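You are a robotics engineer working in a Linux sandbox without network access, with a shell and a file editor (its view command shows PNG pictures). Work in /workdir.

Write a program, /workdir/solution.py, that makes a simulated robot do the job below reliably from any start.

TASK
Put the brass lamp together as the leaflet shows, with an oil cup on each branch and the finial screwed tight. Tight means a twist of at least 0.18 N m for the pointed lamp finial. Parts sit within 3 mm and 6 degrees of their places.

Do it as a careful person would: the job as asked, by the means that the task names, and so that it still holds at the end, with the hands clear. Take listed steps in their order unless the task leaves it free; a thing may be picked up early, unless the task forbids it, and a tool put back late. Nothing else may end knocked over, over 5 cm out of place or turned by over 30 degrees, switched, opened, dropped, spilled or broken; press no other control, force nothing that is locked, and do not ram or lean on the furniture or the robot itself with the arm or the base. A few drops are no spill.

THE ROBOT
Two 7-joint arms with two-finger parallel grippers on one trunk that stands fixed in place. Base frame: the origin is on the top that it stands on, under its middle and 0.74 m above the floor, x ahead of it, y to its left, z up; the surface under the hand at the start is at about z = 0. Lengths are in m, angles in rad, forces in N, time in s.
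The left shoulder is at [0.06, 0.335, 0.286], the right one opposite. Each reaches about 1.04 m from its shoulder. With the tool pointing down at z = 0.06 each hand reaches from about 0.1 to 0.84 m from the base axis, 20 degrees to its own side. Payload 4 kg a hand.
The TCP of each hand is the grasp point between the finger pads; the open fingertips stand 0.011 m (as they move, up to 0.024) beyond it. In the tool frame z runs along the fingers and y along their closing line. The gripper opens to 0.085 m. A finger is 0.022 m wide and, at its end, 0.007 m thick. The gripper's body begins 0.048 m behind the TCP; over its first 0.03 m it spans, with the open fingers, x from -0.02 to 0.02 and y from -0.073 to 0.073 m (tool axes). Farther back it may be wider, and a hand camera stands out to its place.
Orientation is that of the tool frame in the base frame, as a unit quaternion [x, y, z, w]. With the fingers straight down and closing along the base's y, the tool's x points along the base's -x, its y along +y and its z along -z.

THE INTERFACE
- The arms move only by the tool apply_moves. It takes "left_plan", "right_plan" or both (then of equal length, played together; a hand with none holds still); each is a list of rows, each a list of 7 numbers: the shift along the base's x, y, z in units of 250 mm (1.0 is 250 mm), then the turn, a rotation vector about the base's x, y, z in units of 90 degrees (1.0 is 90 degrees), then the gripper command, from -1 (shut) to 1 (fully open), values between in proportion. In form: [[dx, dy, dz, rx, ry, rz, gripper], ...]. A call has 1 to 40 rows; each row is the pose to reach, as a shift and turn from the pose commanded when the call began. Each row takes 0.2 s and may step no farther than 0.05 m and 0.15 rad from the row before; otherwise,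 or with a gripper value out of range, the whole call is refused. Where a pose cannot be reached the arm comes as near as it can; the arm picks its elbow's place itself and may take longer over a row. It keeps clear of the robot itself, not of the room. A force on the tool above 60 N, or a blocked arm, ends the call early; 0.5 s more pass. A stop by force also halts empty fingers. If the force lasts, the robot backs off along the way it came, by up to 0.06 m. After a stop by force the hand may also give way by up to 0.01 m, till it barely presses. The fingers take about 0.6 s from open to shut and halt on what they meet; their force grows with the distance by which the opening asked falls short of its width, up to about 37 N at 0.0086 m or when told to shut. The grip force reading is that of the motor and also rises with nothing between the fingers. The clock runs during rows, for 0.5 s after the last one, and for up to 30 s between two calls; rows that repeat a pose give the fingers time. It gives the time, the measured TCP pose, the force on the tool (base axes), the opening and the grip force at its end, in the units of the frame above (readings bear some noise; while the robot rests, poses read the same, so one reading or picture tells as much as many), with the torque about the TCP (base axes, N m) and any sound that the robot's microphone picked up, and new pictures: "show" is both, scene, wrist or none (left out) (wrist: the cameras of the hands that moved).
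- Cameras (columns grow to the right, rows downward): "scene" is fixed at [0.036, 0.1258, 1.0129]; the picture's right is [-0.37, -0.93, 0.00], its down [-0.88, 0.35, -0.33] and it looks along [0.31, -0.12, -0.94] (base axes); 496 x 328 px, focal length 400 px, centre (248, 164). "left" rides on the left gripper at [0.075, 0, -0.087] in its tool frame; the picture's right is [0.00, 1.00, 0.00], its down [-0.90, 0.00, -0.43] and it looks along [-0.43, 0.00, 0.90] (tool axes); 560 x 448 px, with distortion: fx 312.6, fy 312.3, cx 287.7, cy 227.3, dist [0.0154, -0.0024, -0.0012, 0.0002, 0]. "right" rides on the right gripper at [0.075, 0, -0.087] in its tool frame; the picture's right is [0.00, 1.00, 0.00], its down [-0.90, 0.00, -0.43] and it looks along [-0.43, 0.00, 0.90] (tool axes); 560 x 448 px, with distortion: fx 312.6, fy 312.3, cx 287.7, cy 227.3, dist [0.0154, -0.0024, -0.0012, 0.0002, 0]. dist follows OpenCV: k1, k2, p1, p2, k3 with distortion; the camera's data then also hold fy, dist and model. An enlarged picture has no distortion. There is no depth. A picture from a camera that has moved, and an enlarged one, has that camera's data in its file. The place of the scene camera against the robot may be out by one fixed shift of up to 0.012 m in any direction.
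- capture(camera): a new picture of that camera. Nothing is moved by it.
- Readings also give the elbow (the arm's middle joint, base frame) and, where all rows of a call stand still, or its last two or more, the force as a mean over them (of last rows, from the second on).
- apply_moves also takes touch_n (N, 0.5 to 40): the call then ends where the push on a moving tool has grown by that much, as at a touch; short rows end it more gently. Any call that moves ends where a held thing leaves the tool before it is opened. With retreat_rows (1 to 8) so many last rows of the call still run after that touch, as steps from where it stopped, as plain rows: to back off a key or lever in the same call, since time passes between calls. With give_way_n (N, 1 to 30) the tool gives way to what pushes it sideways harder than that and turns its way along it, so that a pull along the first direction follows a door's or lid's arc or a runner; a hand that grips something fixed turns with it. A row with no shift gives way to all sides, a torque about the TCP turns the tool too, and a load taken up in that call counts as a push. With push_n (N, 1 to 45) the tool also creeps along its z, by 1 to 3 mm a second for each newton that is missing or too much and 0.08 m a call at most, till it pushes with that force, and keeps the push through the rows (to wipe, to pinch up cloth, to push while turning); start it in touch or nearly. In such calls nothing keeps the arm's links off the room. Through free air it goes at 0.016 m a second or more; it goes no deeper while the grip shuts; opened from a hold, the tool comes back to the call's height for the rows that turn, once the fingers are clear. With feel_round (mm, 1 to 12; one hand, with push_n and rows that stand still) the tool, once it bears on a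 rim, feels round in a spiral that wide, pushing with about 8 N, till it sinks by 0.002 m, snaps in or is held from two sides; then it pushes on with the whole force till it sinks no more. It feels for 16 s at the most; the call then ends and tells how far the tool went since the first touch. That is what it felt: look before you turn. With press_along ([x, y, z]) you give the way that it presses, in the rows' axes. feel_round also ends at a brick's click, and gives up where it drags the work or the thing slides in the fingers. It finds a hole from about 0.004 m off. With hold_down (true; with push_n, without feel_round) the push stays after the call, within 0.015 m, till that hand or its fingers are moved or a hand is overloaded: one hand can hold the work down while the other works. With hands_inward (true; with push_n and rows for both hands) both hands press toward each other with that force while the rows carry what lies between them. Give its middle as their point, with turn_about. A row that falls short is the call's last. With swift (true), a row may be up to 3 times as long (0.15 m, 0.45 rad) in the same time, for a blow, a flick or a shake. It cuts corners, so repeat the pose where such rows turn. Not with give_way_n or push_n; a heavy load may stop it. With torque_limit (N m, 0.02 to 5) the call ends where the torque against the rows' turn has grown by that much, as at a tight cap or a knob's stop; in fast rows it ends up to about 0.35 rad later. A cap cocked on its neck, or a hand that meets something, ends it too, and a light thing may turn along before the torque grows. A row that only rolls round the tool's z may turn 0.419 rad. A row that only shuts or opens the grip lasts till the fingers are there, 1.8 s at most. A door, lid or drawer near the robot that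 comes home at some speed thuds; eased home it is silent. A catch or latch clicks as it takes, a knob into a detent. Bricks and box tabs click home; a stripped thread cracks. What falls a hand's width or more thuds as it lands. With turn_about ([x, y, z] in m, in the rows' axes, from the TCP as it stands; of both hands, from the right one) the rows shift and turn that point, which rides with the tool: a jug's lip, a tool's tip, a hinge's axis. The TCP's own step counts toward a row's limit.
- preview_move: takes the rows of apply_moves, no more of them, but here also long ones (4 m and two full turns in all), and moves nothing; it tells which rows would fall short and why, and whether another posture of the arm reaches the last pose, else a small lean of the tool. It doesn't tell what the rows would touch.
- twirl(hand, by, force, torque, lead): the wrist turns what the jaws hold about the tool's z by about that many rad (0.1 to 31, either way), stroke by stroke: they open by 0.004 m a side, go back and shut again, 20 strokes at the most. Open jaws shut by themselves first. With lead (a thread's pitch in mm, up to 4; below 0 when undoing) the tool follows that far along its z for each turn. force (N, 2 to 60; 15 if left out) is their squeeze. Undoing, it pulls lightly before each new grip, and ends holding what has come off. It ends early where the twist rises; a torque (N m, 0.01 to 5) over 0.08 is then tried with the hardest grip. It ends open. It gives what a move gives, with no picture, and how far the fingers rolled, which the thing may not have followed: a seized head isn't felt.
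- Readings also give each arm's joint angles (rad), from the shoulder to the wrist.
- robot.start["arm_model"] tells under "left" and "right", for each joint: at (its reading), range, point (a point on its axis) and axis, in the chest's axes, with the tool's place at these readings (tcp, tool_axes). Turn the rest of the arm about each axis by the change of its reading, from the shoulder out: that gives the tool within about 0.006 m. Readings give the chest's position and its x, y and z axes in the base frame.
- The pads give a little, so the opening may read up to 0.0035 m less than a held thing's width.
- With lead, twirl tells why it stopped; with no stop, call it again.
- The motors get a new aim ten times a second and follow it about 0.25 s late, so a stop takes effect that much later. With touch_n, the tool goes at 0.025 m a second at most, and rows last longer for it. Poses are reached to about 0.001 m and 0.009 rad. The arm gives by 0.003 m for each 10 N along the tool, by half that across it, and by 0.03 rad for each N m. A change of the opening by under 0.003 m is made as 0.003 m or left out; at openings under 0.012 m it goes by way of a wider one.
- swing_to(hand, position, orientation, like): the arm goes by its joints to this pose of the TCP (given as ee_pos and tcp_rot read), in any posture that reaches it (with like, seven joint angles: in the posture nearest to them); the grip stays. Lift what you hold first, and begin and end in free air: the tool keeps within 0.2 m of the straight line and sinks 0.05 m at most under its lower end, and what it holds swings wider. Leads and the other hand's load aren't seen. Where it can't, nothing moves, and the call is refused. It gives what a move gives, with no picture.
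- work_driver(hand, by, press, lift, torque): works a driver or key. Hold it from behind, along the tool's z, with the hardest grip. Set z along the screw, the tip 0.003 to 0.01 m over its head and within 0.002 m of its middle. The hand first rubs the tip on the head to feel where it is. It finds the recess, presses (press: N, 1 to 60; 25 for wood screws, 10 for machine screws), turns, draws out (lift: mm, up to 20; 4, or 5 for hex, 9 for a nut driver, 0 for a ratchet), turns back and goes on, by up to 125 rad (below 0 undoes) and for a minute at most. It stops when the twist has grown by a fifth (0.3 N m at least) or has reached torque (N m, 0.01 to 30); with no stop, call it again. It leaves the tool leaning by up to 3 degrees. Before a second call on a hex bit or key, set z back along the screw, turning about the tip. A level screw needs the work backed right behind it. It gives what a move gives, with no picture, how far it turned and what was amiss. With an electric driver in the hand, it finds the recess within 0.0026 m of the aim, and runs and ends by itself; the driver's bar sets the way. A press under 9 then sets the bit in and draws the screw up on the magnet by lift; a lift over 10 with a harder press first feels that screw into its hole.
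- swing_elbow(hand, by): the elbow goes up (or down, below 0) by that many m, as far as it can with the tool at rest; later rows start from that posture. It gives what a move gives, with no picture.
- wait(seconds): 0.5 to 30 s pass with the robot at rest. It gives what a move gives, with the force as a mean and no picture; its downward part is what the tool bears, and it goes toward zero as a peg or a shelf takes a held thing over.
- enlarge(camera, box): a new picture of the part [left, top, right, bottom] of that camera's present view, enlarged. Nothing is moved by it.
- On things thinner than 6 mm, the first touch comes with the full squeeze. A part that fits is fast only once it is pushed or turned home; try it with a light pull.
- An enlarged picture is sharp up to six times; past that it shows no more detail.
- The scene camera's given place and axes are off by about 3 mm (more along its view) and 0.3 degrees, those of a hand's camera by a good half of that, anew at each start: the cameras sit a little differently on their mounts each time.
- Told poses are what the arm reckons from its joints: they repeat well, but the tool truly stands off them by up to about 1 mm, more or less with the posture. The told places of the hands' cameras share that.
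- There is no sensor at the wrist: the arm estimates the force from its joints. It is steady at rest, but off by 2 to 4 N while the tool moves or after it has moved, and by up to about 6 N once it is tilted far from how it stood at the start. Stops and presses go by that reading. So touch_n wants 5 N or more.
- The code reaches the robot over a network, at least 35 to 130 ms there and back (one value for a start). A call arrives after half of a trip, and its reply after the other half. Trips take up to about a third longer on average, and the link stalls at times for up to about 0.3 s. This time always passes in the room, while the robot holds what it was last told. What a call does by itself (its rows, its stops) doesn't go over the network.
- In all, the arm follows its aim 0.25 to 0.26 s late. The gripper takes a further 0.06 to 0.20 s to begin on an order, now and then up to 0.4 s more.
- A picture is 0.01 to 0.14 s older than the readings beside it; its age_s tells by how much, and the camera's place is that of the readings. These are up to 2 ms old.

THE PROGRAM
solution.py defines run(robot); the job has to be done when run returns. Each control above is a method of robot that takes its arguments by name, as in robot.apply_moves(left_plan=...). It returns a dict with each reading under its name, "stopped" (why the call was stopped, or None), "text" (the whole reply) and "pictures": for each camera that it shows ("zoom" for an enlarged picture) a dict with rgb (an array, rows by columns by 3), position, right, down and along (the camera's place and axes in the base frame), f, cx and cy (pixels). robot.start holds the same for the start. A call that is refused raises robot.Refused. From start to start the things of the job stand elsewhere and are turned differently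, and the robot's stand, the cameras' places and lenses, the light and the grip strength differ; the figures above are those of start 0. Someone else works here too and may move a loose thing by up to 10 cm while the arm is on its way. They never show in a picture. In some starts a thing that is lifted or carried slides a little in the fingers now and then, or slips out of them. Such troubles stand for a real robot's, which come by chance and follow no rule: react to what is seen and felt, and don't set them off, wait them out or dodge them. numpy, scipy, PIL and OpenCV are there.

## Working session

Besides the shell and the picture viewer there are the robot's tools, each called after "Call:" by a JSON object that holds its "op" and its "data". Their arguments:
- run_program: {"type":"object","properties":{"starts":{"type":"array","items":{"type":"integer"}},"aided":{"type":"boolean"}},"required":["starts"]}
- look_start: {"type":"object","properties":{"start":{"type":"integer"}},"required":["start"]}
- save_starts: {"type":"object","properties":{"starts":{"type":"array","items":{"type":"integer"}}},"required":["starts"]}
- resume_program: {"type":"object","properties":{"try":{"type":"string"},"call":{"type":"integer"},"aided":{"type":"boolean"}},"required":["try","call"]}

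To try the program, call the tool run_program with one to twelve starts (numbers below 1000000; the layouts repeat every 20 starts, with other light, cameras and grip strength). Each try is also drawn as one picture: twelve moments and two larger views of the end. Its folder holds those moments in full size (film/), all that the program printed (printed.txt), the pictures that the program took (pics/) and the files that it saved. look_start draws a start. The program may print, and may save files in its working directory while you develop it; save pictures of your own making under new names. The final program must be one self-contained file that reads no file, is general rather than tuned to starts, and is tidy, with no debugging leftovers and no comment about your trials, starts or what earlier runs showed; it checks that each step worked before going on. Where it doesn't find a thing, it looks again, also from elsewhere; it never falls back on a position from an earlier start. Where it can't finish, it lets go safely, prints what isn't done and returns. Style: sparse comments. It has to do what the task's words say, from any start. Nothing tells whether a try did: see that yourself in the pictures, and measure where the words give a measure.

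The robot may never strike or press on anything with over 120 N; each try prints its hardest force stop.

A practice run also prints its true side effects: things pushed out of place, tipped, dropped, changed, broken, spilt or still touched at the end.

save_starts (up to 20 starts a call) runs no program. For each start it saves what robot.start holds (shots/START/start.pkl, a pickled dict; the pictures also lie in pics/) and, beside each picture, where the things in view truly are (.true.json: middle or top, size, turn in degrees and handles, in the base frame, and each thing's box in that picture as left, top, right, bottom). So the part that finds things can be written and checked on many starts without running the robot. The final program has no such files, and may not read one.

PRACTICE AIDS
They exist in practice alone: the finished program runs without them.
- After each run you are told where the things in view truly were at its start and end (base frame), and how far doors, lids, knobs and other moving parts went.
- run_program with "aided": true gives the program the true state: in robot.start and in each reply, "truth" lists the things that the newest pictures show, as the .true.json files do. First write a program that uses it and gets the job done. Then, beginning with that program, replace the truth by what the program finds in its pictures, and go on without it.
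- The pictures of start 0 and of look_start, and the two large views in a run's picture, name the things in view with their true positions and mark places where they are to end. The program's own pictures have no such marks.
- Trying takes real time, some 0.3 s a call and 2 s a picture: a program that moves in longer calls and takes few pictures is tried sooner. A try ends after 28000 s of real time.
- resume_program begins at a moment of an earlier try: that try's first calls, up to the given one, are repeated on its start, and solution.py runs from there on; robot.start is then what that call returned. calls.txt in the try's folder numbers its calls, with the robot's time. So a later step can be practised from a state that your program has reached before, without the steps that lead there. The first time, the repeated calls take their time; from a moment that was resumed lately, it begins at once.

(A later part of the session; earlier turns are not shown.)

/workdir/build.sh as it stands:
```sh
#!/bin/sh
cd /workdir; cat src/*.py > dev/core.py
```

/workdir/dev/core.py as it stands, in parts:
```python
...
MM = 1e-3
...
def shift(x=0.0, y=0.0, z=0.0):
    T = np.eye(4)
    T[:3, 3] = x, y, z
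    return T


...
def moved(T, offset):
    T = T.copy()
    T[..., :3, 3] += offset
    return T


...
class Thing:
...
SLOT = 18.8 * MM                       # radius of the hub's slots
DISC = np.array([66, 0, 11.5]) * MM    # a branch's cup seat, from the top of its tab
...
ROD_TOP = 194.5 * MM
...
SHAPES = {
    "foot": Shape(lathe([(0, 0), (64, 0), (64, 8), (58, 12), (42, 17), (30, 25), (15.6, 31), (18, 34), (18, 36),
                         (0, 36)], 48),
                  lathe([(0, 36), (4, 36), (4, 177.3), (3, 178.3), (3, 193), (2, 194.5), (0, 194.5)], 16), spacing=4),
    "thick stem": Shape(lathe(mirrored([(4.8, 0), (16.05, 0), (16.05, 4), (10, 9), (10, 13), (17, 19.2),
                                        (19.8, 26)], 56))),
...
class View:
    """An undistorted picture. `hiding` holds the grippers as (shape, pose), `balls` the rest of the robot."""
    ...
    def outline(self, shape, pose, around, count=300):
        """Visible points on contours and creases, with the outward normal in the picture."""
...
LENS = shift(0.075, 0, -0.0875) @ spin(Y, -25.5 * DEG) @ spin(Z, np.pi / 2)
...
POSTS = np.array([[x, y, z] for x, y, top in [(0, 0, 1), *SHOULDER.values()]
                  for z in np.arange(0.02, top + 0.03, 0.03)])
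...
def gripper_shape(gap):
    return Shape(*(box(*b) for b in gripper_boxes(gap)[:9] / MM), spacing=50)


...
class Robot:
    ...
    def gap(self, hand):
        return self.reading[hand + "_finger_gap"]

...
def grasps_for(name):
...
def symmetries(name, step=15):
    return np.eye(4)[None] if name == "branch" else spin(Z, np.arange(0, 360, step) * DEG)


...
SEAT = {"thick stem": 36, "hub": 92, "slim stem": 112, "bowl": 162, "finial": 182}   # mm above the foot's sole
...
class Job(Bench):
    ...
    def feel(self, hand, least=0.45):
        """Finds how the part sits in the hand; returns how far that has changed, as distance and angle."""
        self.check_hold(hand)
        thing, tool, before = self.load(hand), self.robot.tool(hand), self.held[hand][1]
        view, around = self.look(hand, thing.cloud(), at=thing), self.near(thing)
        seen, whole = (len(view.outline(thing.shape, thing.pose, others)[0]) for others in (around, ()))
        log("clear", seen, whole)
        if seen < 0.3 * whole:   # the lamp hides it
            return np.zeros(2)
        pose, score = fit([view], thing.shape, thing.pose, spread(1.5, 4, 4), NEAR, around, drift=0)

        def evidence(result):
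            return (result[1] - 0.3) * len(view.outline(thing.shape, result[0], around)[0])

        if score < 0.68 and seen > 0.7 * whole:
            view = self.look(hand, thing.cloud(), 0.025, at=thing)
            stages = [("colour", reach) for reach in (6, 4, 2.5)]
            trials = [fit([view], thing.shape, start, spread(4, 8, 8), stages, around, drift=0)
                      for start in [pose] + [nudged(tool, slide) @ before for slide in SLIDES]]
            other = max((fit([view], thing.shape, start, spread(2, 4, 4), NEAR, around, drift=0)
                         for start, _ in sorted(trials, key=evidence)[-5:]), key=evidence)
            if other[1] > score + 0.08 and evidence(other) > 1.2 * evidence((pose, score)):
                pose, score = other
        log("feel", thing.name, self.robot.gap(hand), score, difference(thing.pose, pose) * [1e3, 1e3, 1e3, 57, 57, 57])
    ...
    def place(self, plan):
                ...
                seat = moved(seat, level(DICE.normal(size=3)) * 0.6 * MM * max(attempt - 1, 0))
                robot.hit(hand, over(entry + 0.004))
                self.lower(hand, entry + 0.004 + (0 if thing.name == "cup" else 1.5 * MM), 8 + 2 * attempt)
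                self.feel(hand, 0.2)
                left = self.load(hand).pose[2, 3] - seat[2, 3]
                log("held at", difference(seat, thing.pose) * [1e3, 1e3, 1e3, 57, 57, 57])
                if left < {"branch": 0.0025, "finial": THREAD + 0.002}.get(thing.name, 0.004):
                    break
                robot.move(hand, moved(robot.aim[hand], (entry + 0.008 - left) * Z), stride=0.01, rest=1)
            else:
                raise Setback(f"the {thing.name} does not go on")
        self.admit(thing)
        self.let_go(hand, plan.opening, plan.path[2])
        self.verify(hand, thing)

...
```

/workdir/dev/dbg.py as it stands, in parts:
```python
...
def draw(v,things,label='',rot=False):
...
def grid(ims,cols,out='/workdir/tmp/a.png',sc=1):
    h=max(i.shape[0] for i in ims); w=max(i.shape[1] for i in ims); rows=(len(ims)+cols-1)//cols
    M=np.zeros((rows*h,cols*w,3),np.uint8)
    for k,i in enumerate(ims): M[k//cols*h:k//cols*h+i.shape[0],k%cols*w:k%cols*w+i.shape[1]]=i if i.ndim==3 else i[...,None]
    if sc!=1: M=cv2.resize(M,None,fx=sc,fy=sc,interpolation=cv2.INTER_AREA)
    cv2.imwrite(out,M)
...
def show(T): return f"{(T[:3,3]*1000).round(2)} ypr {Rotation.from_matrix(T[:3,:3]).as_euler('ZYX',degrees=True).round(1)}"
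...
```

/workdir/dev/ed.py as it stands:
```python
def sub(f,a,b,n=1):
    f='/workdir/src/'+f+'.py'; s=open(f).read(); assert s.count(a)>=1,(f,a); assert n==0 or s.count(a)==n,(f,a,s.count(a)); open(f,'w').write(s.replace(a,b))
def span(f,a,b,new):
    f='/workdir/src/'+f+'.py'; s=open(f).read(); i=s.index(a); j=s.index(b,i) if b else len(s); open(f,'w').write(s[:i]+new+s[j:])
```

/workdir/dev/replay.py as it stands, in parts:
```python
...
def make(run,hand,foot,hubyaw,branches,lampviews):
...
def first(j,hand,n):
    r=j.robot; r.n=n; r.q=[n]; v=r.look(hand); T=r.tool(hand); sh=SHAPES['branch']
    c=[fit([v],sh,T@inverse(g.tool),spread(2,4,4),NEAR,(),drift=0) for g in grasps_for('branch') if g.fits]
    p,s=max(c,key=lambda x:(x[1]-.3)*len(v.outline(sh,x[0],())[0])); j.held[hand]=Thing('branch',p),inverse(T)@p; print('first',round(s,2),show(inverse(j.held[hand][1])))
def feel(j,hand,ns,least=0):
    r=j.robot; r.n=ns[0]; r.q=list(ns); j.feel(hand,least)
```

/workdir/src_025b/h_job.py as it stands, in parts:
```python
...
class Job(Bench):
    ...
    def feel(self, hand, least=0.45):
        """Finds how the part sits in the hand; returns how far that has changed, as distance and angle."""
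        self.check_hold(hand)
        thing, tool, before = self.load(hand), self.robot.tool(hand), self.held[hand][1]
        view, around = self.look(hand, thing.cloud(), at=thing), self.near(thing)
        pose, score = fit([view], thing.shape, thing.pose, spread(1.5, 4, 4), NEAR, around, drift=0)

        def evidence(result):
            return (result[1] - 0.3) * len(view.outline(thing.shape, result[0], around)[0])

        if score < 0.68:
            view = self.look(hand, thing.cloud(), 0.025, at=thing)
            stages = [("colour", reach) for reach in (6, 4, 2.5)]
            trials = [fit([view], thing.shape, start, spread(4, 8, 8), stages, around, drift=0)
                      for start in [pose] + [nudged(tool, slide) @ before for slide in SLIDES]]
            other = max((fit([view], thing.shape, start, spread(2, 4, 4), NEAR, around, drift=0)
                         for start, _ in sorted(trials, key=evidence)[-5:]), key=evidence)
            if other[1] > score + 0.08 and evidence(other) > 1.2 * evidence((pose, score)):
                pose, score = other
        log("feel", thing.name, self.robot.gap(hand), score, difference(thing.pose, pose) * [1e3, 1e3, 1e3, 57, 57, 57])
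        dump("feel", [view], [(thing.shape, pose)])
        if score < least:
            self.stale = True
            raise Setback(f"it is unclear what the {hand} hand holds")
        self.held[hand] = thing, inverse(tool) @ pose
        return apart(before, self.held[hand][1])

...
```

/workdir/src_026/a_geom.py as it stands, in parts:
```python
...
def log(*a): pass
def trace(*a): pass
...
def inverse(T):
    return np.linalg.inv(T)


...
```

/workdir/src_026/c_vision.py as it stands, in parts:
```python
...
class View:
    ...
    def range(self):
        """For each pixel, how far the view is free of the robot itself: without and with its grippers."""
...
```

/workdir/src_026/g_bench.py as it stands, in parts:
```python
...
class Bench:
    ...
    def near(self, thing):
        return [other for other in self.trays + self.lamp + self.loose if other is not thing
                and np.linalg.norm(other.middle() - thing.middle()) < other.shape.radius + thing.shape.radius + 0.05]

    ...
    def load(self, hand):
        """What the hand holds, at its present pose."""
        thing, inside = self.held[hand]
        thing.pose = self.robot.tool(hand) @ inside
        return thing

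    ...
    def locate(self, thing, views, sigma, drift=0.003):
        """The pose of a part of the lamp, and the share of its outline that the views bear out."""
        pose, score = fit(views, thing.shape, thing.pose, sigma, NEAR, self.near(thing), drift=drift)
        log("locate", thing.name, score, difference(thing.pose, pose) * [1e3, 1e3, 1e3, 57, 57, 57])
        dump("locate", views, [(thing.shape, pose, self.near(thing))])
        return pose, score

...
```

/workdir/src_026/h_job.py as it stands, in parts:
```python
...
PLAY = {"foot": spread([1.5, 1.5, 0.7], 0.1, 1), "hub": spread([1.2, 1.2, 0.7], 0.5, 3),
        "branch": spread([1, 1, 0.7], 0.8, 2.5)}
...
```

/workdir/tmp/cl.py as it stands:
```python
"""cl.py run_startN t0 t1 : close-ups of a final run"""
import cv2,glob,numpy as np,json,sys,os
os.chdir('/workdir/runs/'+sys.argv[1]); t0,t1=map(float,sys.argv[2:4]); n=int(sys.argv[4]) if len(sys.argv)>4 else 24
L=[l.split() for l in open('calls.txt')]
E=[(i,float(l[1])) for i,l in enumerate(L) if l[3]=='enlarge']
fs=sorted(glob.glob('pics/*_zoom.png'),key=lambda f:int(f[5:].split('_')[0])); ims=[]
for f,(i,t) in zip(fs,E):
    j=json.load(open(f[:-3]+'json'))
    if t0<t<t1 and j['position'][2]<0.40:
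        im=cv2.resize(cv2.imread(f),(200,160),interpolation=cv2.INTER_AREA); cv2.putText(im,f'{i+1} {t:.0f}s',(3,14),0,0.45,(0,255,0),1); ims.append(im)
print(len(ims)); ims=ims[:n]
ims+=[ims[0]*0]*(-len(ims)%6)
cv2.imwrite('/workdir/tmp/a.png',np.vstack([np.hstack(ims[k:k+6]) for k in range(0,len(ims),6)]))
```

Call:
{"op": "resume_program", "data": {"try": "027_start53", "call": 922, "aided": true}}

```text
start 53: the program ran to its end; ended at 1149 s after 0 calls; force stops 0; side effects: lp finial on the floor; picture: runs/028_start53/film.png
truly, at the start (base frame, m): lamp foot middle [0.301, -0.164, 0.097], turned -143.0 degrees; thick lamp stem middle [0.195, -0.497, 0.032], turned -96.0 degrees; slim lamp stem middle [0.232, -0.43, 0.029], turned 10.0 degrees; wide oil bowl middle [0.198, -0.562, 0.014], turned -90.0 degrees; lamp branch middle [0.186, 0.086, 0.021], turned -91.0 degrees; small oil cup middle [0.305, -0.47, 0.018], turned 58.0 degrees; lamp branch middle [0.24, 0.066, 0.013], turned -97.0 degrees; lamp branch middle [0.175, 0.21, 0.018], turned 120.0 degrees; lamp branch middle [0.343, -0.014, 0.021], turned -82.0 degrees; small oil cup middle [0.243, -0.309, 0.014], turned -103.0 degrees; lamp branch middle [0.359, 0.076, 0.019], turned 162.0 degrees; small oil cup middle [0.39, -0.562, 0.018], turned 155.0 degrees; pointed lamp finial middle [0.189, -0.307, 0.015], turned -13.0 degrees; lamp leaflet middle [0.54, -0.323, 0.133], turned -93.0 degrees; brass parts tray middle [0.283, -0.472, 0.007], turned -90.0 degrees; branch tray middle [0.259, 0.077, 0.017], turned -90.0 degrees
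truly, at the end (base frame, m): lamp foot middle [0.301, -0.164, 0.097], turned -143.0 degrees; thick lamp stem middle [0.301, -0.164, 0.064], turned -141.0 degrees; five-slot lamp hub middle [0.3, -0.164, 0.102], turned 131.0 degrees; slim lamp stem middle [0.301, -0.165, 0.137], turned 11.0 degrees; lamp branch middle [0.342, -0.127, 0.113], turned 42.0 degrees; lamp branch middle [0.245, -0.169, 0.113], turned -175.0 degrees; small oil cup middle [0.266, -0.085, 0.136], turned -144.0 degrees; lamp branch middle [0.288, -0.218, 0.113], turned -102.0 degrees; small oil cup middle [0.281, -0.248, 0.136], turned -102.0 degrees; lamp branch middle [0.348, -0.192, 0.113], turned -31.0 degrees; small oil cup middle [0.215, -0.172, 0.136], turned -94.0 degrees; lamp branch middle [0.278, -0.113, 0.113], turned 113.0 degrees; small oil cup middle [0.374, -0.207, 0.136], turned 157.0 degrees; pointed lamp finial middle [0.29, -0.673, 0.021], turned -102.0 degrees; lamp leaflet middle [0.54, -0.323, 0.133], turned -93.0 degrees; brass parts tray middle [0.284, -0.472, 0.007], turned -90.0 degrees
{'stopped': 'stopped (left hand): the held thing left the tool; the commanded pose is now the measured one', 'clock': 1148.5, 'left_ee_pos': [0.2637, -0.3015, 0.3593], 'left_tcp_rot': [0.755, -0.585, 0.292, 0.056], 'left_ft_force': [-2.1, 1.4, 2.6], 'left_wrist_torque': [-0.15, -0.26, -0.25], 'left_finger_gap': 0.0, 'left_grip_force': 22.6, 'left_joint angles': [1.229, 0.506, -0.29, 1.218, 0.569, 0.983, -0.344], 'left_elbow': [0.133, 0.1421, 0.655]}
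clock: 1148.5
left_ee_pos: [0.2637, -0.3015, 0.3593]
left_tcp_rot: [0.755, -0.585, 0.292, 0.056]
left_ft_force: [-2.1, 1.4, 2.6]
left_wrist_torque: [-0.15, -0.26, -0.25]
left_finger_gap: 0.0
left_grip_force: 22.6
left_joint angles: [1.229, 0.506, -0.29, 1.218, 0.569, 0.983, -0.344]
left_elbow: [0.133, 0.1421, 0.655]
right_ee_pos: [0.241, -0.6898, 0.3798]
right_tcp_rot: [-0.633, 0.774, -0.001, 0.0]
right_ft_force: [0.7, 0.5, 2.3]
right_wrist_torque: [-0.06, 0.27, 0.02]
right_finger_gap: 0.0728
right_grip_force: 0.0
right_joint angles: [-1.068, 0.209, 0.054, 1.386, -0.014, 1.545, -0.649]
right_elbow: [0.098, -0.41, 0.6971]
chest position: [-0.0001, -0.0, 0.2856]
chest axes: [[1.0, 0.0001, 0.0001], [-0.0001, 1.0, -0.0001], [-0.0001, 0.0001, 1.0]]
heard: thud
stopped (left hand): the held thing left the tool; the commanded pose is now the measured one
```

```bash
cd /workdir && cp tmp/solution_026.py solution.py && md5sum solution.py
```

```text
17b0d114631506f5455ef09f9fd5046f  solution.py
```

```bash
cd /workdir && python tmp/cl.py 027_start48 380 470 30; python - <<'E'
import json,glob,numpy as np,cv2
d='runs/027_start48'
L=[l.split() for l in open(d+'/calls.txt')]
E=[int(l[0]) for l in L if l[-1]=='enlarge']; T={int(l[0]):l[1] for l in L}
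fs=sorted(glob.glob(d+'/pics/*_zoom.png'),key=lambda f:int(f.split('/')[-1].split('_')[0]))
P=dict(zip(E,fs))
for n in E:
    if 297<=n<=400:
        j=json.load(open(P[n][:-3]+'json')); print(n,T[n],np.round(np.array(j['position'])*1e3,1),np.round(j['along'],2),round(j['f']))
E
```

```text
39
299 382.1 [339.   89.3 359.1] [ 0.23  0.38 -0.9 ] 934
300 382.2 [339.   89.3 359.1] [ 0.23  0.38 -0.9 ] 1265
302 383.7 [405.8  45.8 359.6] [ 0.23  0.38 -0.9 ] 826
303 383.8 [405.9  45.6 359.6] [ 0.23  0.38 -0.9 ] 1280
305 385.3 [346.6  27.8 360. ] [ 0.22  0.37 -0.9 ] 671
306 385.5 [346.7  27.8 360. ] [ 0.22  0.37 -0.9 ] 502
308 387.9 [346.2  28.2 255.8] [ 0.23  0.37 -0.9 ] 671
309 388.0 [346.2  28.1 256. ] [ 0.23  0.37 -0.9 ] 962
316 394.3 [349.3  26.9 248.4] [ 0.21  0.39 -0.9 ] 667
318 395.4 [349.   27.1 254.7] [ 0.21  0.39 -0.9 ] 667
320 396.5 [354.6  22.  254.9] [ 0.15  0.42 -0.89] 671
321 396.6 [354.5  22.  255. ] [ 0.15  0.42 -0.89] 969
328 403.1 [355.1  22.  247.8] [ 0.16  0.42 -0.89] 671
330 404.2 [354.5  22.4 255.7] [ 0.16  0.42 -0.89] 671
331 404.4 [354.5  22.4 255.6] [ 0.16  0.42 -0.89] 502
333 406.7 [354.2  24.1 257.2] [ 0.16  0.4  -0.9 ] 671
334 406.8 [354.2  24.  257.2] [ 0.16  0.4  -0.9 ] 504
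335 408.1 [354.2  24.  257.1] [ 0.16  0.4  -0.9 ] 969
342 414.7 [353.8  24.4 249. ] [ 0.16  0.4  -0.9 ] 674
344 415.8 [353.5  24.5 257.9] [ 0.16  0.4  -0.9 ] 671
346 416.9 [354.4  23.2 258.3] [ 0.15  0.4  -0.9 ] 674
347 417.1 [354.4  23.2 258.3] [ 0.15  0.4  -0.9 ] 983
355 425.1 [357.1  24.1 249.1] [ 0.14  0.4  -0.9 ] 674
356 425.2 [357.1  24.1 249.1] [ 0.14  0.4  -0.9 ] 506
362 432.5 [347.9  87.1 363.2] [ 0.16  0.4  -0.9 ] 901
363 432.6 [347.9  87.1 363.2] [ 0.16  0.4  -0.9 ] 1288
365 433.9 [414.5  44.1 362.1] [ 0.16  0.4  -0.9 ] 857
366 433.9 [414.4  44.2 362.1] [ 0.16  0.4  -0.9 ] 1321
368 435.5 [354.   24.6 362.8] [ 0.16  0.4  -0.9 ] 674
369 435.6 [354.2  24.6 362.8] [ 0.16  0.4  -0.9 ] 506
371 437.9 [345.2  29.7 257.9] [ 0.24  0.36 -0.9 ] 674
372 438.1 [345.2  29.6 257.9] [ 0.23  0.36 -0.9 ] 982
378 443.9 [340.6  30.5 228.7] [ 0.27  0.35 -0.9 ] 674
383 449.4 [306.6  52.9 360.6] [ 0.27  0.35 -0.9 ] 554
384 449.4 [306.7  52.8 360.6] [ 0.27  0.35 -0.9 ] 1180
386 450.9 [373.5   7.9 361. ] [ 0.27  0.35 -0.9 ] 552
387 451.1 [373.4   8.  361.1] [ 0.27  0.35 -0.9 ] 1180
392 462.8 [380.4 391.8 233.2] [ 0.33  0.41 -0.85] 1205
394 464.1 [344.3 427.3 202.8] [ 0.33  0.41 -0.85] 1020
```

View /workdir/tmp/a.png

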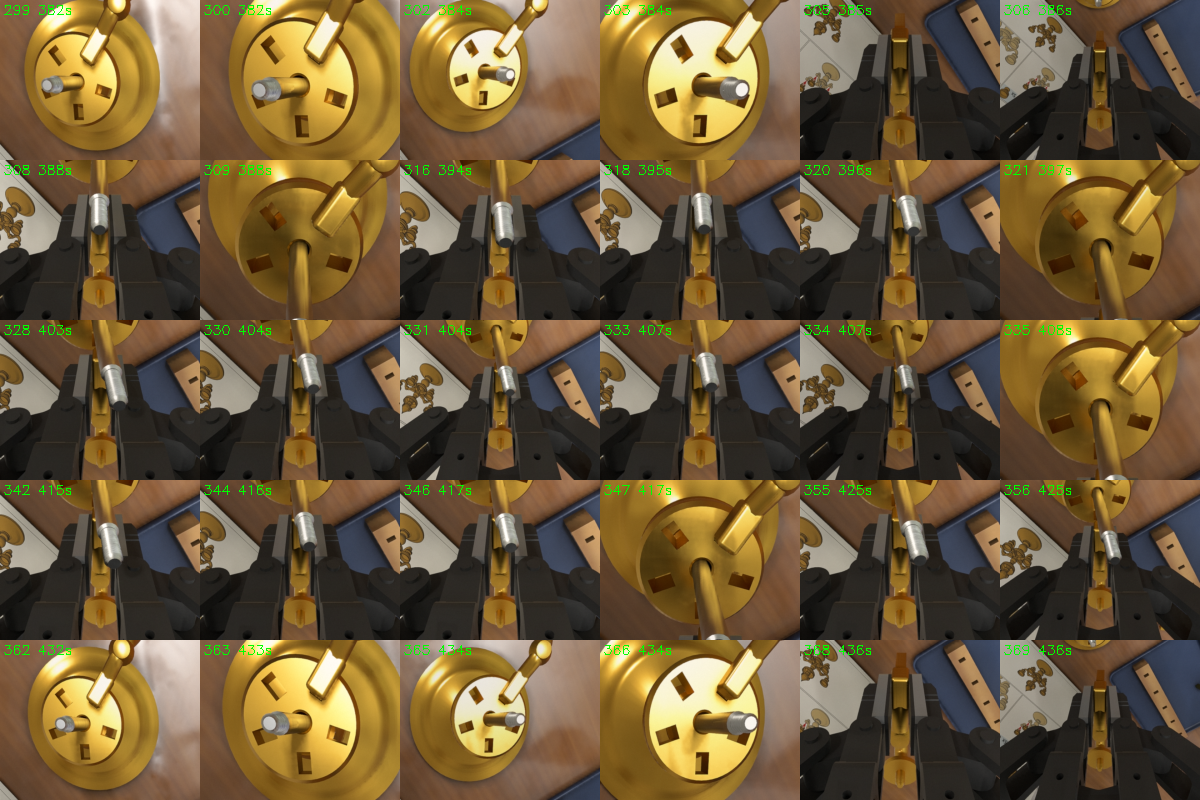

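```bash
cd /workdir && cat > tmp/r48.py <<'E'
import sys; sys.path.insert(0,'/workdir/dev')
from replay import *
ims=[]
def fm(x): return f'{x:.2f}' if isinstance(x,float) else str(x.round(1)) if isinstance(x,np.ndarray) else str(x)
core.log=lambda *a: print(*map(fm,a),end=' ; ')
hand=sys.argv[1]
j=make('027_start48',hand,(0.374,0.072,0),-16,[-16],[299,302]); print()
def dump(name,views,things):
    if name=='feel': t=j.held[hand][0]; ims.append(draw(views[0],[(*things[0],j.near(t))]))
core.dump=dump
r=j.robot
def look(n): r.n=n; r.q=[n]; return j.look(hand,None)
first(j,hand,305)
hub=j.lamp[2]
def loc(ns,drift):
    p=j.locate(hub,[look(n) for n in ns],PLAY['hub'],drift)[0]; print('HUB',ns,show(p))
loc([300,303],0.003)
for n in (305,308,309,316,318,320,321,328,330,333,335,342,344,346,347,355):
    if n in (309,321,335,347): loc([300,303,n],np.array([.004,.004,0])); continue
    print(n,end=' '); feel(j,hand,[n,n+1]); print('\n      inside',show(inverse(j.held[hand][1])),'world',show(j.load(hand).pose))
loc([363,366],0.003)
for n in (368,371,372,378):
    if n==372: loc([363,366,n],np.array([.004,.004,0])); continue
    print(n,end=' '); feel(j,hand,[n,n+1]); print('\n      inside',show(inverse(j.held[hand][1])),'world',show(j.load(hand).pose))
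grid(ims[:8],4,sc=0.7)
E
python tmp/r48.py right
```

```text
calibrate left 0.80 [ 1.   1.8 -2.   0.9 -0.1  1.9] ; calibrate right 0.85 [-1.3  0.4  0.1  1.  -2.8  0.2] ; lamp 0.61 [ 2.1 -2.8 -1.1 -0.  -0.5  1. ] ; 
first 0.58 [ 7.46  3.31 30.39] ypr [ 178.     0.  -178.6]
locate hub 0.83 [ 0.1 -0.2 -0.4 -0.   0.  -0.1] ; HUB [300, 303] [375.38  69.05  90.48] ypr [-15.2  -0.4   0.1]
305 clear 218 218 ; feel branch 0.01 0.57 [ 0.2 -0.  -0.4 -0.1 -0.2  0. ] ; 
      inside [ 7.31  3.28 30.74] ypr [ 177.9   -0.2 -178.7] world [384.64  84.74 241.97] ypr [58.8 -0.5  2.4]
308 clear 96 218 ; feel branch 0.01 0.52 [-0.   0.5 -0.1  1.4  0.  -0.4] ; 
      inside [ 7.28  3.6  30.75] ypr [ 178.3   -0.1 -177.2] world [384.5   85.15 137.82] ypr [58.4 -0.5  3.5]
locate hub 0.79 [-0.4 -0.2 -0.7 -0.1  0.1 -0.1] ; HUB [300, 303, 309] [374.91  69.13  90.14] ypr [-15.1  -0.4   0. ]
316 clear 79 219 ; feel branch 0.01 0.47 [ 0.3  0.7 -0.1  1.6  0.6 -0.9] ; 
      inside [ 6.66  3.86 30.81] ypr [ 179.2    0.5 -175.7] world [384.18  87.04 130.76] ypr [57.1 -0.2  7.2]
318 clear 102 220 ; feel branch 0.01 0.47 [ 0.2  0.   0.   0.8  0.3 -0.1] ; 
      inside [ 6.3   4.28 30.78] ypr [ 179.3    0.8 -174.9] world [384.04  87.43 137.1 ] ypr [57.1  0.1  8. ]
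320 clear 100 214 ; feel branch 0.01 0.48 [ 0.   0.3 -0.1  0.1 -0.2 -0.2] ; 
      inside [ 6.42  4.08 30.89] ypr [ 179.5    0.6 -174.8] world [382.35  86.54 137.46] ypr [57.3  0.  11.7]
locate hub 0.80 [-0.8  0.2 -1.  -0.1  0.  -0.1] ; HUB [300, 303, 321] [374.67  69.64  89.86] ypr [-15.2  -0.4  -0. ]
328 clear 88 217 ; feel branch 0.01 0.53 [-0.1 -0.2  0.1  0.3 -0.2  0.1] ; 
      inside [ 6.59  4.42 30.79] ypr [ 179.4    0.4 -174.6] world [383.49  85.92 130.26] ypr [57.9 -0.1 11.4]
330 clear 109 221 ; feel branch 0.01 0.51 [ 0.   0.2  0.1  0.4  0.1 -0.2] ; 
      inside [ 6.52  4.44 30.71] ypr [ 179.6    0.5 -174.2] world [382.68  86.47 138.27] ypr [57.7 -0.  11.8]
333 clear 107 220 ; feel branch 0.01 0.47 [ 0.1  0.4 -0.2 -0.  -0.1 -0.4] ; 
      inside [ 6.42  4.07 30.88] ypr [ 180.     0.5 -174.2] world [382.45  86.11 138.51] ypr [57.3  0.9 11. ]
locate hub 0.80 [-0.6 -0.1 -1.1 -0.1  0.1 -0.1] ; HUB [300, 303, 335] [374.75  69.29  89.77] ypr [-15.2  -0.4  -0. ]
342 clear 90 218 ; feel branch 0.01 0.51 [-0.1  0.1  0.  -0.1 -0.1 -0.2] ; 
      inside [ 6.6   3.91 30.84] ypr [-179.9    0.3 -174.3] world [382.24  86.09 130.3 ] ypr [57.2  0.8 10.7]
344 clear 110 221 ; feel branch 0.01 0.44 [-0.1 -0.  -0.   0.3 -0.1  0.1] ; 
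      inside [ 6.71  4.13 30.82] ypr [-180.     0.2 -173.9] world [381.96  86.05 139.14] ypr [57.2  0.7 11. ]
346 clear 110 219 ; feel branch 0.01 0.42 [-0.   0.2  0.   0.2  0.1 -0.2] ; 
      inside [ 6.65  4.06 30.79] ypr [-179.8    0.3 -173.8] world [381.11  85.13 139.39] ypr [57.1  1.2 11.9]
locate hub 0.81 [-0.6 -0.2 -1.  -0.1  0.1 -0.1] ; HUB [300, 303, 347] [374.73  69.2   89.87] ypr [-15.2  -0.4   0. ]
355 clear 109 221 ; feel branch 0.01 0.49 [ 0.2 -0.1 -0.   0.   0.1  0.1] ; 
      inside [ 6.4   4.15 30.81] ypr [-179.9    0.4 -173.8] world [383.18  86.53 130.17] ypr [57.   1.3 12.4]
locate hub 0.82 [-0.2 -0.  -0.5 -0.   0.1 -0.3] ; HUB [363, 366] [375.2   69.24  90.34] ypr [-15.3  -0.4   0.1]
368 clear 218 218 ; feel branch 0.01 0.55 [-0.3 -1.6  0.2 -2.7 -0.5  1.7] ; 
      inside [ 7.16  4.12 30.75] ypr [ 178.4   -0.1 -176.4] world [382.75  85.11 243.71] ypr [58.3  0.4  9.1]
371 clear 138 215 ; feel branch 0.01 0.68 [ 0.3  0.2 -0.  -0.5  0.6 -1.4] ; 
      inside [ 6.45  3.79 30.89] ypr [ 179.8    0.5 -176.9] world [384.27  85.09 139.08] ypr [57.3  0.7  2.8]
locate hub 0.78 [-0.6  0.1 -0.8 -0.1  0.1 -0.2] ; HUB [363, 366, 372] [374.8   69.46  90.06] ypr [-15.3  -0.4  -0. ]
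378 clear 154 222 ; feel branch 0.01 0.68 [ 0.1 -0.4 -0.2 -2.  -0.2 -0.2] ; 
      inside [ 6.39  3.1  31.15] ypr [-180.     0.3 -178.9] world [384.54  85.1  110.96] ypr [56.5 -0.4 -0.9]
```

```bash
cd /workdir && python tmp/r48.py left | grep -v "^[0-9]* clear" | cut -c1-150; python - <<'E'
import sys,glob,pickle; sys.path.insert(0,'dev')
import core
from dbg import *
R=[]
for f in sorted(glob.glob('runs/02[23]_*/state_*.pkl')):
    try: n,job=pickle.load(open(f,'rb'))
    except Exception as e: continue
    for h,(t,inside) in job.held.items():
        g=job.robot.gap(h)
        if t.name=='branch' and 0.009<g<0.0107 and abs(inside[1,1])>0.9:
            R.append([inside[1,3]*1e3,np.degrees(inside[0,1]),np.degrees(inside[2,1]),g*1e3])
R=np.array(R); print(len(R),'y, yaw, roll, gap'); print(np.percentile(R,[0,5,25,50,75,95,100],axis=0).round(2).T, R.std(0).round(2))
E
```

```text
calibrate left 0.80 [ 1.   1.8 -2.   0.9 -0.1  1.9] ; calibrate right 0.85 [-1.3  0.4  0.1  1.  -2.8  0.2] ; lamp 0.62 [-0.3 -0.7  0.5  0.1 -0.4  0.9]
first 0.65 [ 6.5  -0.38 28.52] ypr [179.9   0.3 179.4]
locate hub 0.83 [-0.  -0.1  0.1 -0.   0.1 -0.1] ; HUB [300, 303] [372.97  71.02  92.61] ypr [-15.2  -0.3   0.2]
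      inside [ 6.46 -0.41 28.67] ypr [179.9   0.3 179.4] world [382.52  86.74 244.22] ypr [56.8 -0.   0.5]
      inside [ 6.62 -0.74 28.23] ypr [179.4   0.5 176.8] world [383.48  86.11 140.58] ypr [57.3  0.2 -2.5]
locate hub 0.79 [-0.2 -0.2  0.1 -0.1  0.1 -0.1] ; HUB [300, 303, 309] [372.78  70.97  92.55] ypr [-15.2  -0.3   0.1]
      inside [ 6.66 -0.99 28.21] ypr [-180.     0.4  177.4] world [383.19  87.7  133.6 ] ypr [56.2 -0.2  0.3]
      inside [ 6.47 -0.66 28.32] ypr [179.7   0.5 177.3] world [383.35  87.82 139.83] ypr [56.6 -0.1  0.2]
      inside [ 6.4  -0.92 28.64] ypr [-179.7    0.3  178. ] world [381.6   87.2  140.05] ypr [56.4 -0.1  4.5]
locate hub 0.80 [-0.3  0.1 -0.  -0.1  0.1 -0.1] ; HUB [300, 303, 321] [372.75  71.34  92.46] ypr [-15.2  -0.3   0.1]
      inside [ 6.39 -0.65 28.57] ypr [-179.7    0.3  178.7] world [382.48  86.82 132.9 ] ypr [57.  -0.1  4.6]
      inside [ 6.19 -0.56 28.7 ] ypr [-179.7    0.3  179.1] world [381.87  87.47 140.7 ] ypr [56.9 -0.1  5. ]
      inside [ 6.05 -0.6  28.68] ypr [-179.7    0.5  179. ] world [381.98  86.9  141.03] ypr [56.9  0.9  4.2]
locate hub 0.80 [-0.2 -0.1 -0.1 -0.1  0.1 -0.1] ; HUB [300, 303, 335] [372.79  71.06  92.33] ypr [-15.2  -0.3   0.1]
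      inside [ 6.13 -0.51 28.67] ypr [-179.6    0.4  179.2] world [381.86  86.9  132.77] ypr [56.9  0.9  4.2]
      inside [ 6.05 -0.46 28.88] ypr [-179.7    0.2  179.4] world [381.64  87.08 141.41] ypr [56.9  0.8  4.3]
      inside [ 6.02 -0.52 28.89] ypr [-179.7    0.3  179.1] world [381.01  86.04 141.59] ypr [57.   1.1  4.8]
locate hub 0.80 [-0.2 -0.2 -0.  -0.1  0.1 -0.1] ; HUB [300, 303, 347] [372.8   70.96  92.45] ypr [-15.2  -0.2   0.1]
      inside [ 5.96 -0.46 28.9 ] ypr [-179.7    0.3  179.3] world [382.92  87.38 132.4 ] ypr [56.8  1.2  5.5]
locate hub 0.82 [-0.1  0.   0.1 -0.1  0.1 -0.2] ; HUB [363, 366] [372.94  71.16  92.56] ypr [-15.3  -0.3   0.1]
      inside [ 6.37 -0.06 28.84] ypr [-179.8    0.  -179.3] world [380.91  87.06 246.1 ] ypr [56.6  0.8  6.2]
      inside [ 5.91  0.13 28.88] ypr [179.9   0.3 179.8] world [383.02  86.64 141.22] ypr [57.2  0.6 -0.5]
locate hub 0.78 [-0.4  0.1 -0.  -0.1  0.1 -0.2] ; HUB [363, 366, 372] [372.63  71.34  92.43] ypr [-15.3  -0.3   0.1]
      inside [ 5.72 -0.04 28.8 ] ypr [-179.7    0.6  179.6] world [382.76  86.88 113.32] ypr [56.3 -0.1 -2.4]
85 y, yaw, roll, gap
[[-0.41 -0.24 -0.07  0.04  0.12  0.31  0.46]
 [-1.02 -0.37 -0.18 -0.04  0.11  0.48  2.83]
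 [-2.   -1.04 -0.49 -0.07  0.34  0.7   1.34]
 [ 9.9   9.9   9.9   9.9  10.   10.1  10.1 ]] [0.16 0.43 0.59 0.08]
```

```bash
cd /workdir && python - <<'E'
import sys; sys.path.insert(0,'dev')
from ed import *
sub('h_job','''        if seen < 0.3 * whole:   # the lamp hides it
''','''        if seen < 0.7 * whole:   # the lamp is in the way, and its edges would mislead
''')
sub('h_job','        if score < 0.68 and seen > 0.7 * whole:\n','        if score < 0.68:\n')
sub('h_job','moved(robot.aim[hand], (entry + 0.008 - left) * Z), stride=0.01','moved(robot.aim[hand], (rise - left) * Z), stride=0.01')
E
./build.sh; python tmp/r48.py left | cut -c1-130 | grep clear; python tmp/r36.py | grep clear
python - <<'E'
import sys,glob,pickle; sys.path.insert(0,'/workdir/dev')
import core
from dbg import *
# share of the outline left in sight by the lamp, at the seat and at the entry, for every fitting grasp
F=shift(0.35,0,0)
base=[Thing('foot',F)]
def clear(name,seat,lamp,dz):
    out=[]
    for g in grasps_for(name):
        if not g.fits: continue
        for tn in (symmetries(name,90)):
            P=moved(seat,dz*Z); T=P@tn@g.tool
            v=View(dict(rgb=np.zeros((448,560,3),np.uint8),f=312,cx=280,cy=224),T@LENS,[(gripper_shape(round(g.width,4)),T)],POSTS[:1]-5)
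            out.append(len(v.outline(SHAPES[name],P,lamp)[0])/max(1,len(v.outline(SHAPES[name],P,())[0])))
    return np.percentile(out,[0,25,50,75,100]).round(2)
lamp=list(base)
for name in ['thick stem','hub','branch','cup','slim stem','bowl','finial']:
    seat=F@shift(SLOT,0,.112) if name=='branch' else F@shift(SLOT,0,.112)@shift(*DISC) if name=='cup' else F@shift(z=SEAT[name]*MM)
    entry={"branch": 0.0196, "cup": 0.0095}.get(name) or ROD_TOP - SEAT[name] * MM
    rise=ROD_TOP+0.03-seat[2,3]-SHAPES[name].points[:,2].min()+0.03*(name=='finial')
    print(name,'seat',clear(name,seat,lamp,0),'entry',clear(name,seat,lamp,entry+.008),'rise',clear(name,seat,lamp,rise))
    lamp.append(Thing(name,seat))
E
```

```text
305 clear 226 226 ; feel branch 0.01 0.65 [ 0.1  0.  -0.2 -0.  -0.1 -0. ] ; 
308 clear 103 223 ; 
316 clear 112 223 ; 
318 clear 114 223 ; 
320 clear 129 223 ; 
328 clear 137 223 ; 
330 clear 133 223 ; 
333 clear 134 223 ; 
342 clear 120 223 ; 
344 clear 133 223 ; 
346 clear 131 223 ; 
355 clear 150 223 ; 
368 clear 223 223 ; feel branch 0.01 0.68 [ 0.3  0.3 -0.2  1.4 -0.2 -0.2] ; 
371 clear 126 223 ; 
378 clear 79 223 ; 
574 clear 247 247
577 clear 138 241
585 clear 6 241
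588 clear 82 210
600 clear 241 241
603 clear 124 235
610 clear 77 235
613 clear 104 235
616 clear 132 235
625 clear 1 235
628 clear 1 204
636 clear 190 190
thick stem seat [0.72 0.92 0.94 0.96 1.  ] entry [1. 1. 1. 1. 1.] rise [1. 1. 1. 1. 1.]
hub seat [0.82 0.89 0.91 0.93 0.95] entry [1. 1. 1. 1. 1.] rise [1. 1. 1. 1. 1.]
branch seat [0.   0.11 1.   1.   1.  ] entry [0.09 0.4  1.   1.   1.  ] rise [1. 1. 1. 1. 1.]
cup seat [0.31 1.   1.   1.   1.  ] entry [0.32 1.   1.   1.   1.  ] rise [1. 1. 1. 1. 1.]
slim stem seat [0.   0.86 0.92 0.93 1.  ] entry [1. 1. 1. 1. 1.] rise [1. 1. 1. 1. 1.]
bowl seat [0.94 0.96 0.97 0.98 0.99] entry [1. 1. 1. 1. 1.] rise [1. 1. 1. 1. 1.]
finial seat [1. 1. 1. 1. 1.] entry [1. 1. 1. 1. 1.] rise [1. 1. 1. 1. 1.]
```

```bash
cd /workdir && head -3 runs/023_start17/trace.txt; python - <<'E'
import glob,re,numpy as np
R=[]
for d in sorted(glob.glob('runs/02[23]_*')):
    tr={}
    for l in open(d+'/trace.txt'):
        m=re.match(r'(\d+) (\w+) (left|right) ([\d.]+)s \[(.*?)\]',l)
        if m: tr[int(m[1])]=(m[2],m[3],float(m[4]),np.array(m[5].split(),float))
    start=None
    for l in open(d+'/log.txt'):
        n=int(l[1:].split()[0]); w=l.split('] ',1)[1].split()
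        if w[0]=='pick': name=w[1]
        if w[0]=='grip' and start is None: start=n
        if w[0] in('held','rested','SETBACK','twirl') and start is not None:
            c=[tr[k] for k in range(start+1,n+1) if k in tr and tr[k][0]=='swing_to']
            if c: R.append((name,w[0],max(x[3][2] for x in c),min(x[3][0] for x in c),max(abs(x[3][1]) for x in c),sum(x[2] for x in c)))
            start=None
for nm in sorted({r[0] for r in R}):
    for k in ('held','rested'):
        a=np.array([r[2:] for r in R if r[0]==nm and r[1]==k])
        if len(a): print(nm,k,len(a),'zmax',np.percentile(a[:,0],[10,50,90,100]).round(2),'xmin',np.percentile(a[:,1],[0,10,50]).round(2),'|y|',np.percentile(a[:,2],[50,90,100]).round(2),'t',np.percentile(a[:,3],[50,90,100]).round(0))
E
```

```text
1 apply_moves left 1.3s [0.449 0.099 0.36 ] [ 0.19  0.38 -0.54  1.26  0.19  1.54  2.44] F [-0.6  0.  -2.3] gap 0.0853 {}
      miss [-0.1    0.    -0.3    0.    -0.114  0.   ]
2 apply_moves right 0.8s [ 0.469 -0.275  0.361] [-0.67  0.56 -1.39  1.39  0.55  1.63  2.48] F [ 1.4 -0.4  0.2] gap 0.0853 {}
bowl held 16 zmax [0.25 0.25 0.28 0.66] xmin [0.03 0.22 0.31] |y| [0.16 0.37 0.69] t [ 4.  6. 41.]
branch held 85 zmax [0.27 0.38 0.45 0.74] xmin [0.09 0.19 0.24] |y| [0.37 0.69 0.7 ] t [15. 41. 56.]
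branch rested 6 zmax [0.15 0.19 0.27 0.27] xmin [0.16 0.18 0.22] |y| [0.22 0.3  0.31] t [6. 8. 9.]
cup held 78 zmax [0.26 0.26 0.38 0.63] xmin [0.06 0.19 0.3 ] |y| [0.13 0.32 0.69] t [ 4.  6. 37.]
finial held 16 zmax [0.28 0.3  0.4  0.44] xmin [0.2  0.21 0.3 ] |y| [0.13 0.21 0.69] t [ 4.  8. 28.]
finial rested 18 zmax [0.12 0.14 0.38 0.58] xmin [0.13 0.2  0.34] |y| [0.25 0.31 0.34] t [ 9. 12. 15.]
hub held 15 zmax [0.25 0.25 0.33 0.4 ] xmin [0.2  0.22 0.31] |y| [0.06 0.35 0.44] t [3. 5. 6.]
slim held 16 zmax [0.28 0.29 0.38 0.49] xmin [0.17 0.22 0.28] |y| [0.14 0.27 0.46] t [4. 6. 7.]
thick held 15 zmax [0.29 0.29 0.29 0.29] xmin [0.17 0.22 0.35] |y| [0.07 0.16 0.2 ] t [ 2.  4. 19.]
```

```bash
cd /workdir && python - <<'E'
import glob,re,numpy as np
S=[];C=[]
for d in sorted(glob.glob('runs/02[23]_*')):
    tr={}
    for l in open(d+'/trace.txt'):
        m=re.match(r'(\d+) (\w+) (left|right) ([\d.]+)s \[(.*?)\]',l)
        if m: tr[int(m[1])]=(m[2],m[3],float(m[4]),np.array(m[5].split(),float))
    ev=[]; hand=None; fin=False
    for l in open(d+'/log.txt'):
        n=int(l[1:].split()[0]); t=l.split('] ',1)[1]; w=t.split()
        if w[0]=='pick': m=re.match(r'pick (.*?) (left|right)',t); name,nxt=m[1],m[2]
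        if w[0]=='relay': nxt='left' if w[1]=='right' else 'right'
        if w[0]=='grip' and nxt: ev.append((n,nxt,name)); nxt=None
        if w[0] in('placed','rested') or 'slipped' in t or 'missed' in t or w[0]=='held': ev.append((n,None,None))
    for (a,h,name),(b,_,_) in zip(ev,ev[1:]):
        if h:
            c=[(k,)+tr[k] for k in range(a+1,b+1) if k in tr and tr[k][1]==h]
            S+=[(x[3],*x[4]) for x in c]
            if c: C.append((max(x[4][2] for x in c),min(x[4][0] for x in c),max(abs(x[4][1]) for x in c),name,d[5:],a,b))
S=np.array(S); T=S[:,0].sum(); print(len(C),T)
for z in (.2,.3,.35,.4,.5): print('z>',z,(S[S[:,3]>z,0].sum()/T).round(3))
print('x<.12',S[S[:,1]<.12,0].sum()/T,'|y|>.5',S[abs(S[:,2])>.5,0].sum()/T)
for c in sorted(C)[::-1][:14]: print(c)
E
grep -h -B3 -A1 "slipped" runs/02[1-3]_*/log.txt | grep -c slipped
```

```text
336 6175.4
z> 0.2 0.481
z> 0.3 0.046
z> 0.35 0.023
z> 0.4 0.013
z> 0.5 0.004
x<.12 0.006509699776532694 |y|>.5 0.004485539398257603
(np.float64(0.658), np.float64(0.359), np.float64(0.31), 'bowl', '023_start23', 1146, 1172)
(np.float64(0.628), np.float64(0.199), np.float64(0.199), 'cup', '023_start20', 1085, 1108)
(np.float64(0.59), np.float64(0.173), np.float64(0.27), 'branch', '022_start15', 460, 485)
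(np.float64(0.578), np.float64(0.131), np.float64(0.304), 'finial', '022_start13', 1037, 1047)
(np.float64(0.568), np.float64(0.212), np.float64(0.253), 'branch', '022_start14', 726, 749)
(np.float64(0.558), np.float64(0.156), np.float64(0.051), 'branch', '022_start10', 494, 516)
(np.float64(0.532), np.float64(0.177), np.float64(0.321), 'cup', '023_start28', 1530, 1558)
(np.float64(0.516), np.float64(0.227), np.float64(0.243), 'cup', '022_start16', 798, 824)
(np.float64(0.49), np.float64(0.244), np.float64(0.138), 'slim stem', '022_start14', 1138, 1159)
(np.float64(0.484), np.float64(0.237), np.float64(0.235), 'branch', '022_start10', 289, 307)
(np.float64(0.474), np.float64(0.243), np.float64(0.365), 'cup', '022_start13', 616, 638)
(np.float64(0.451), np.float64(0.233), np.float64(0.165), 'cup', '023_start18', 505, 528)
(np.float64(0.45), np.float64(0.073), np.float64(0.11), 'cup', '022_start12', 789, 812)
(np.float64(0.439), np.float64(0.388), np.float64(0.315), 'branch', '022_start9', 311, 335)
18
```

```bash
cd /workdir && python dev/final.py tmp/solution_029.py && diff tmp/solution_026.py tmp/solution_029.py; cp tmp/solution_029.py solution.py && python -c "import solution" && rm -rf __pycache__ && md5sum solution.py && cp -r src src_029
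```

```text
unused arg plan_picking _ 1497
1921 lines
1608c1608
<         if seen < 0.3 * whole:   # the lamp hides it
---
>         if seen < 0.7 * whole:   # the lamp is in the way, and its edges would mislead
1615c1615
<         if score < 0.68 and seen > 0.7 * whole:
---
>         if score < 0.68:
1762c1762
<                 robot.move(hand, moved(robot.aim[hand], (entry + 0.008 - left) * Z), stride=0.01, rest=1)
---
>                 robot.move(hand, moved(robot.aim[hand], (rise - left) * Z), stride=0.01, rest=1)
73744e1039969ef29dbba1cfec8b02a0  solution.py
```

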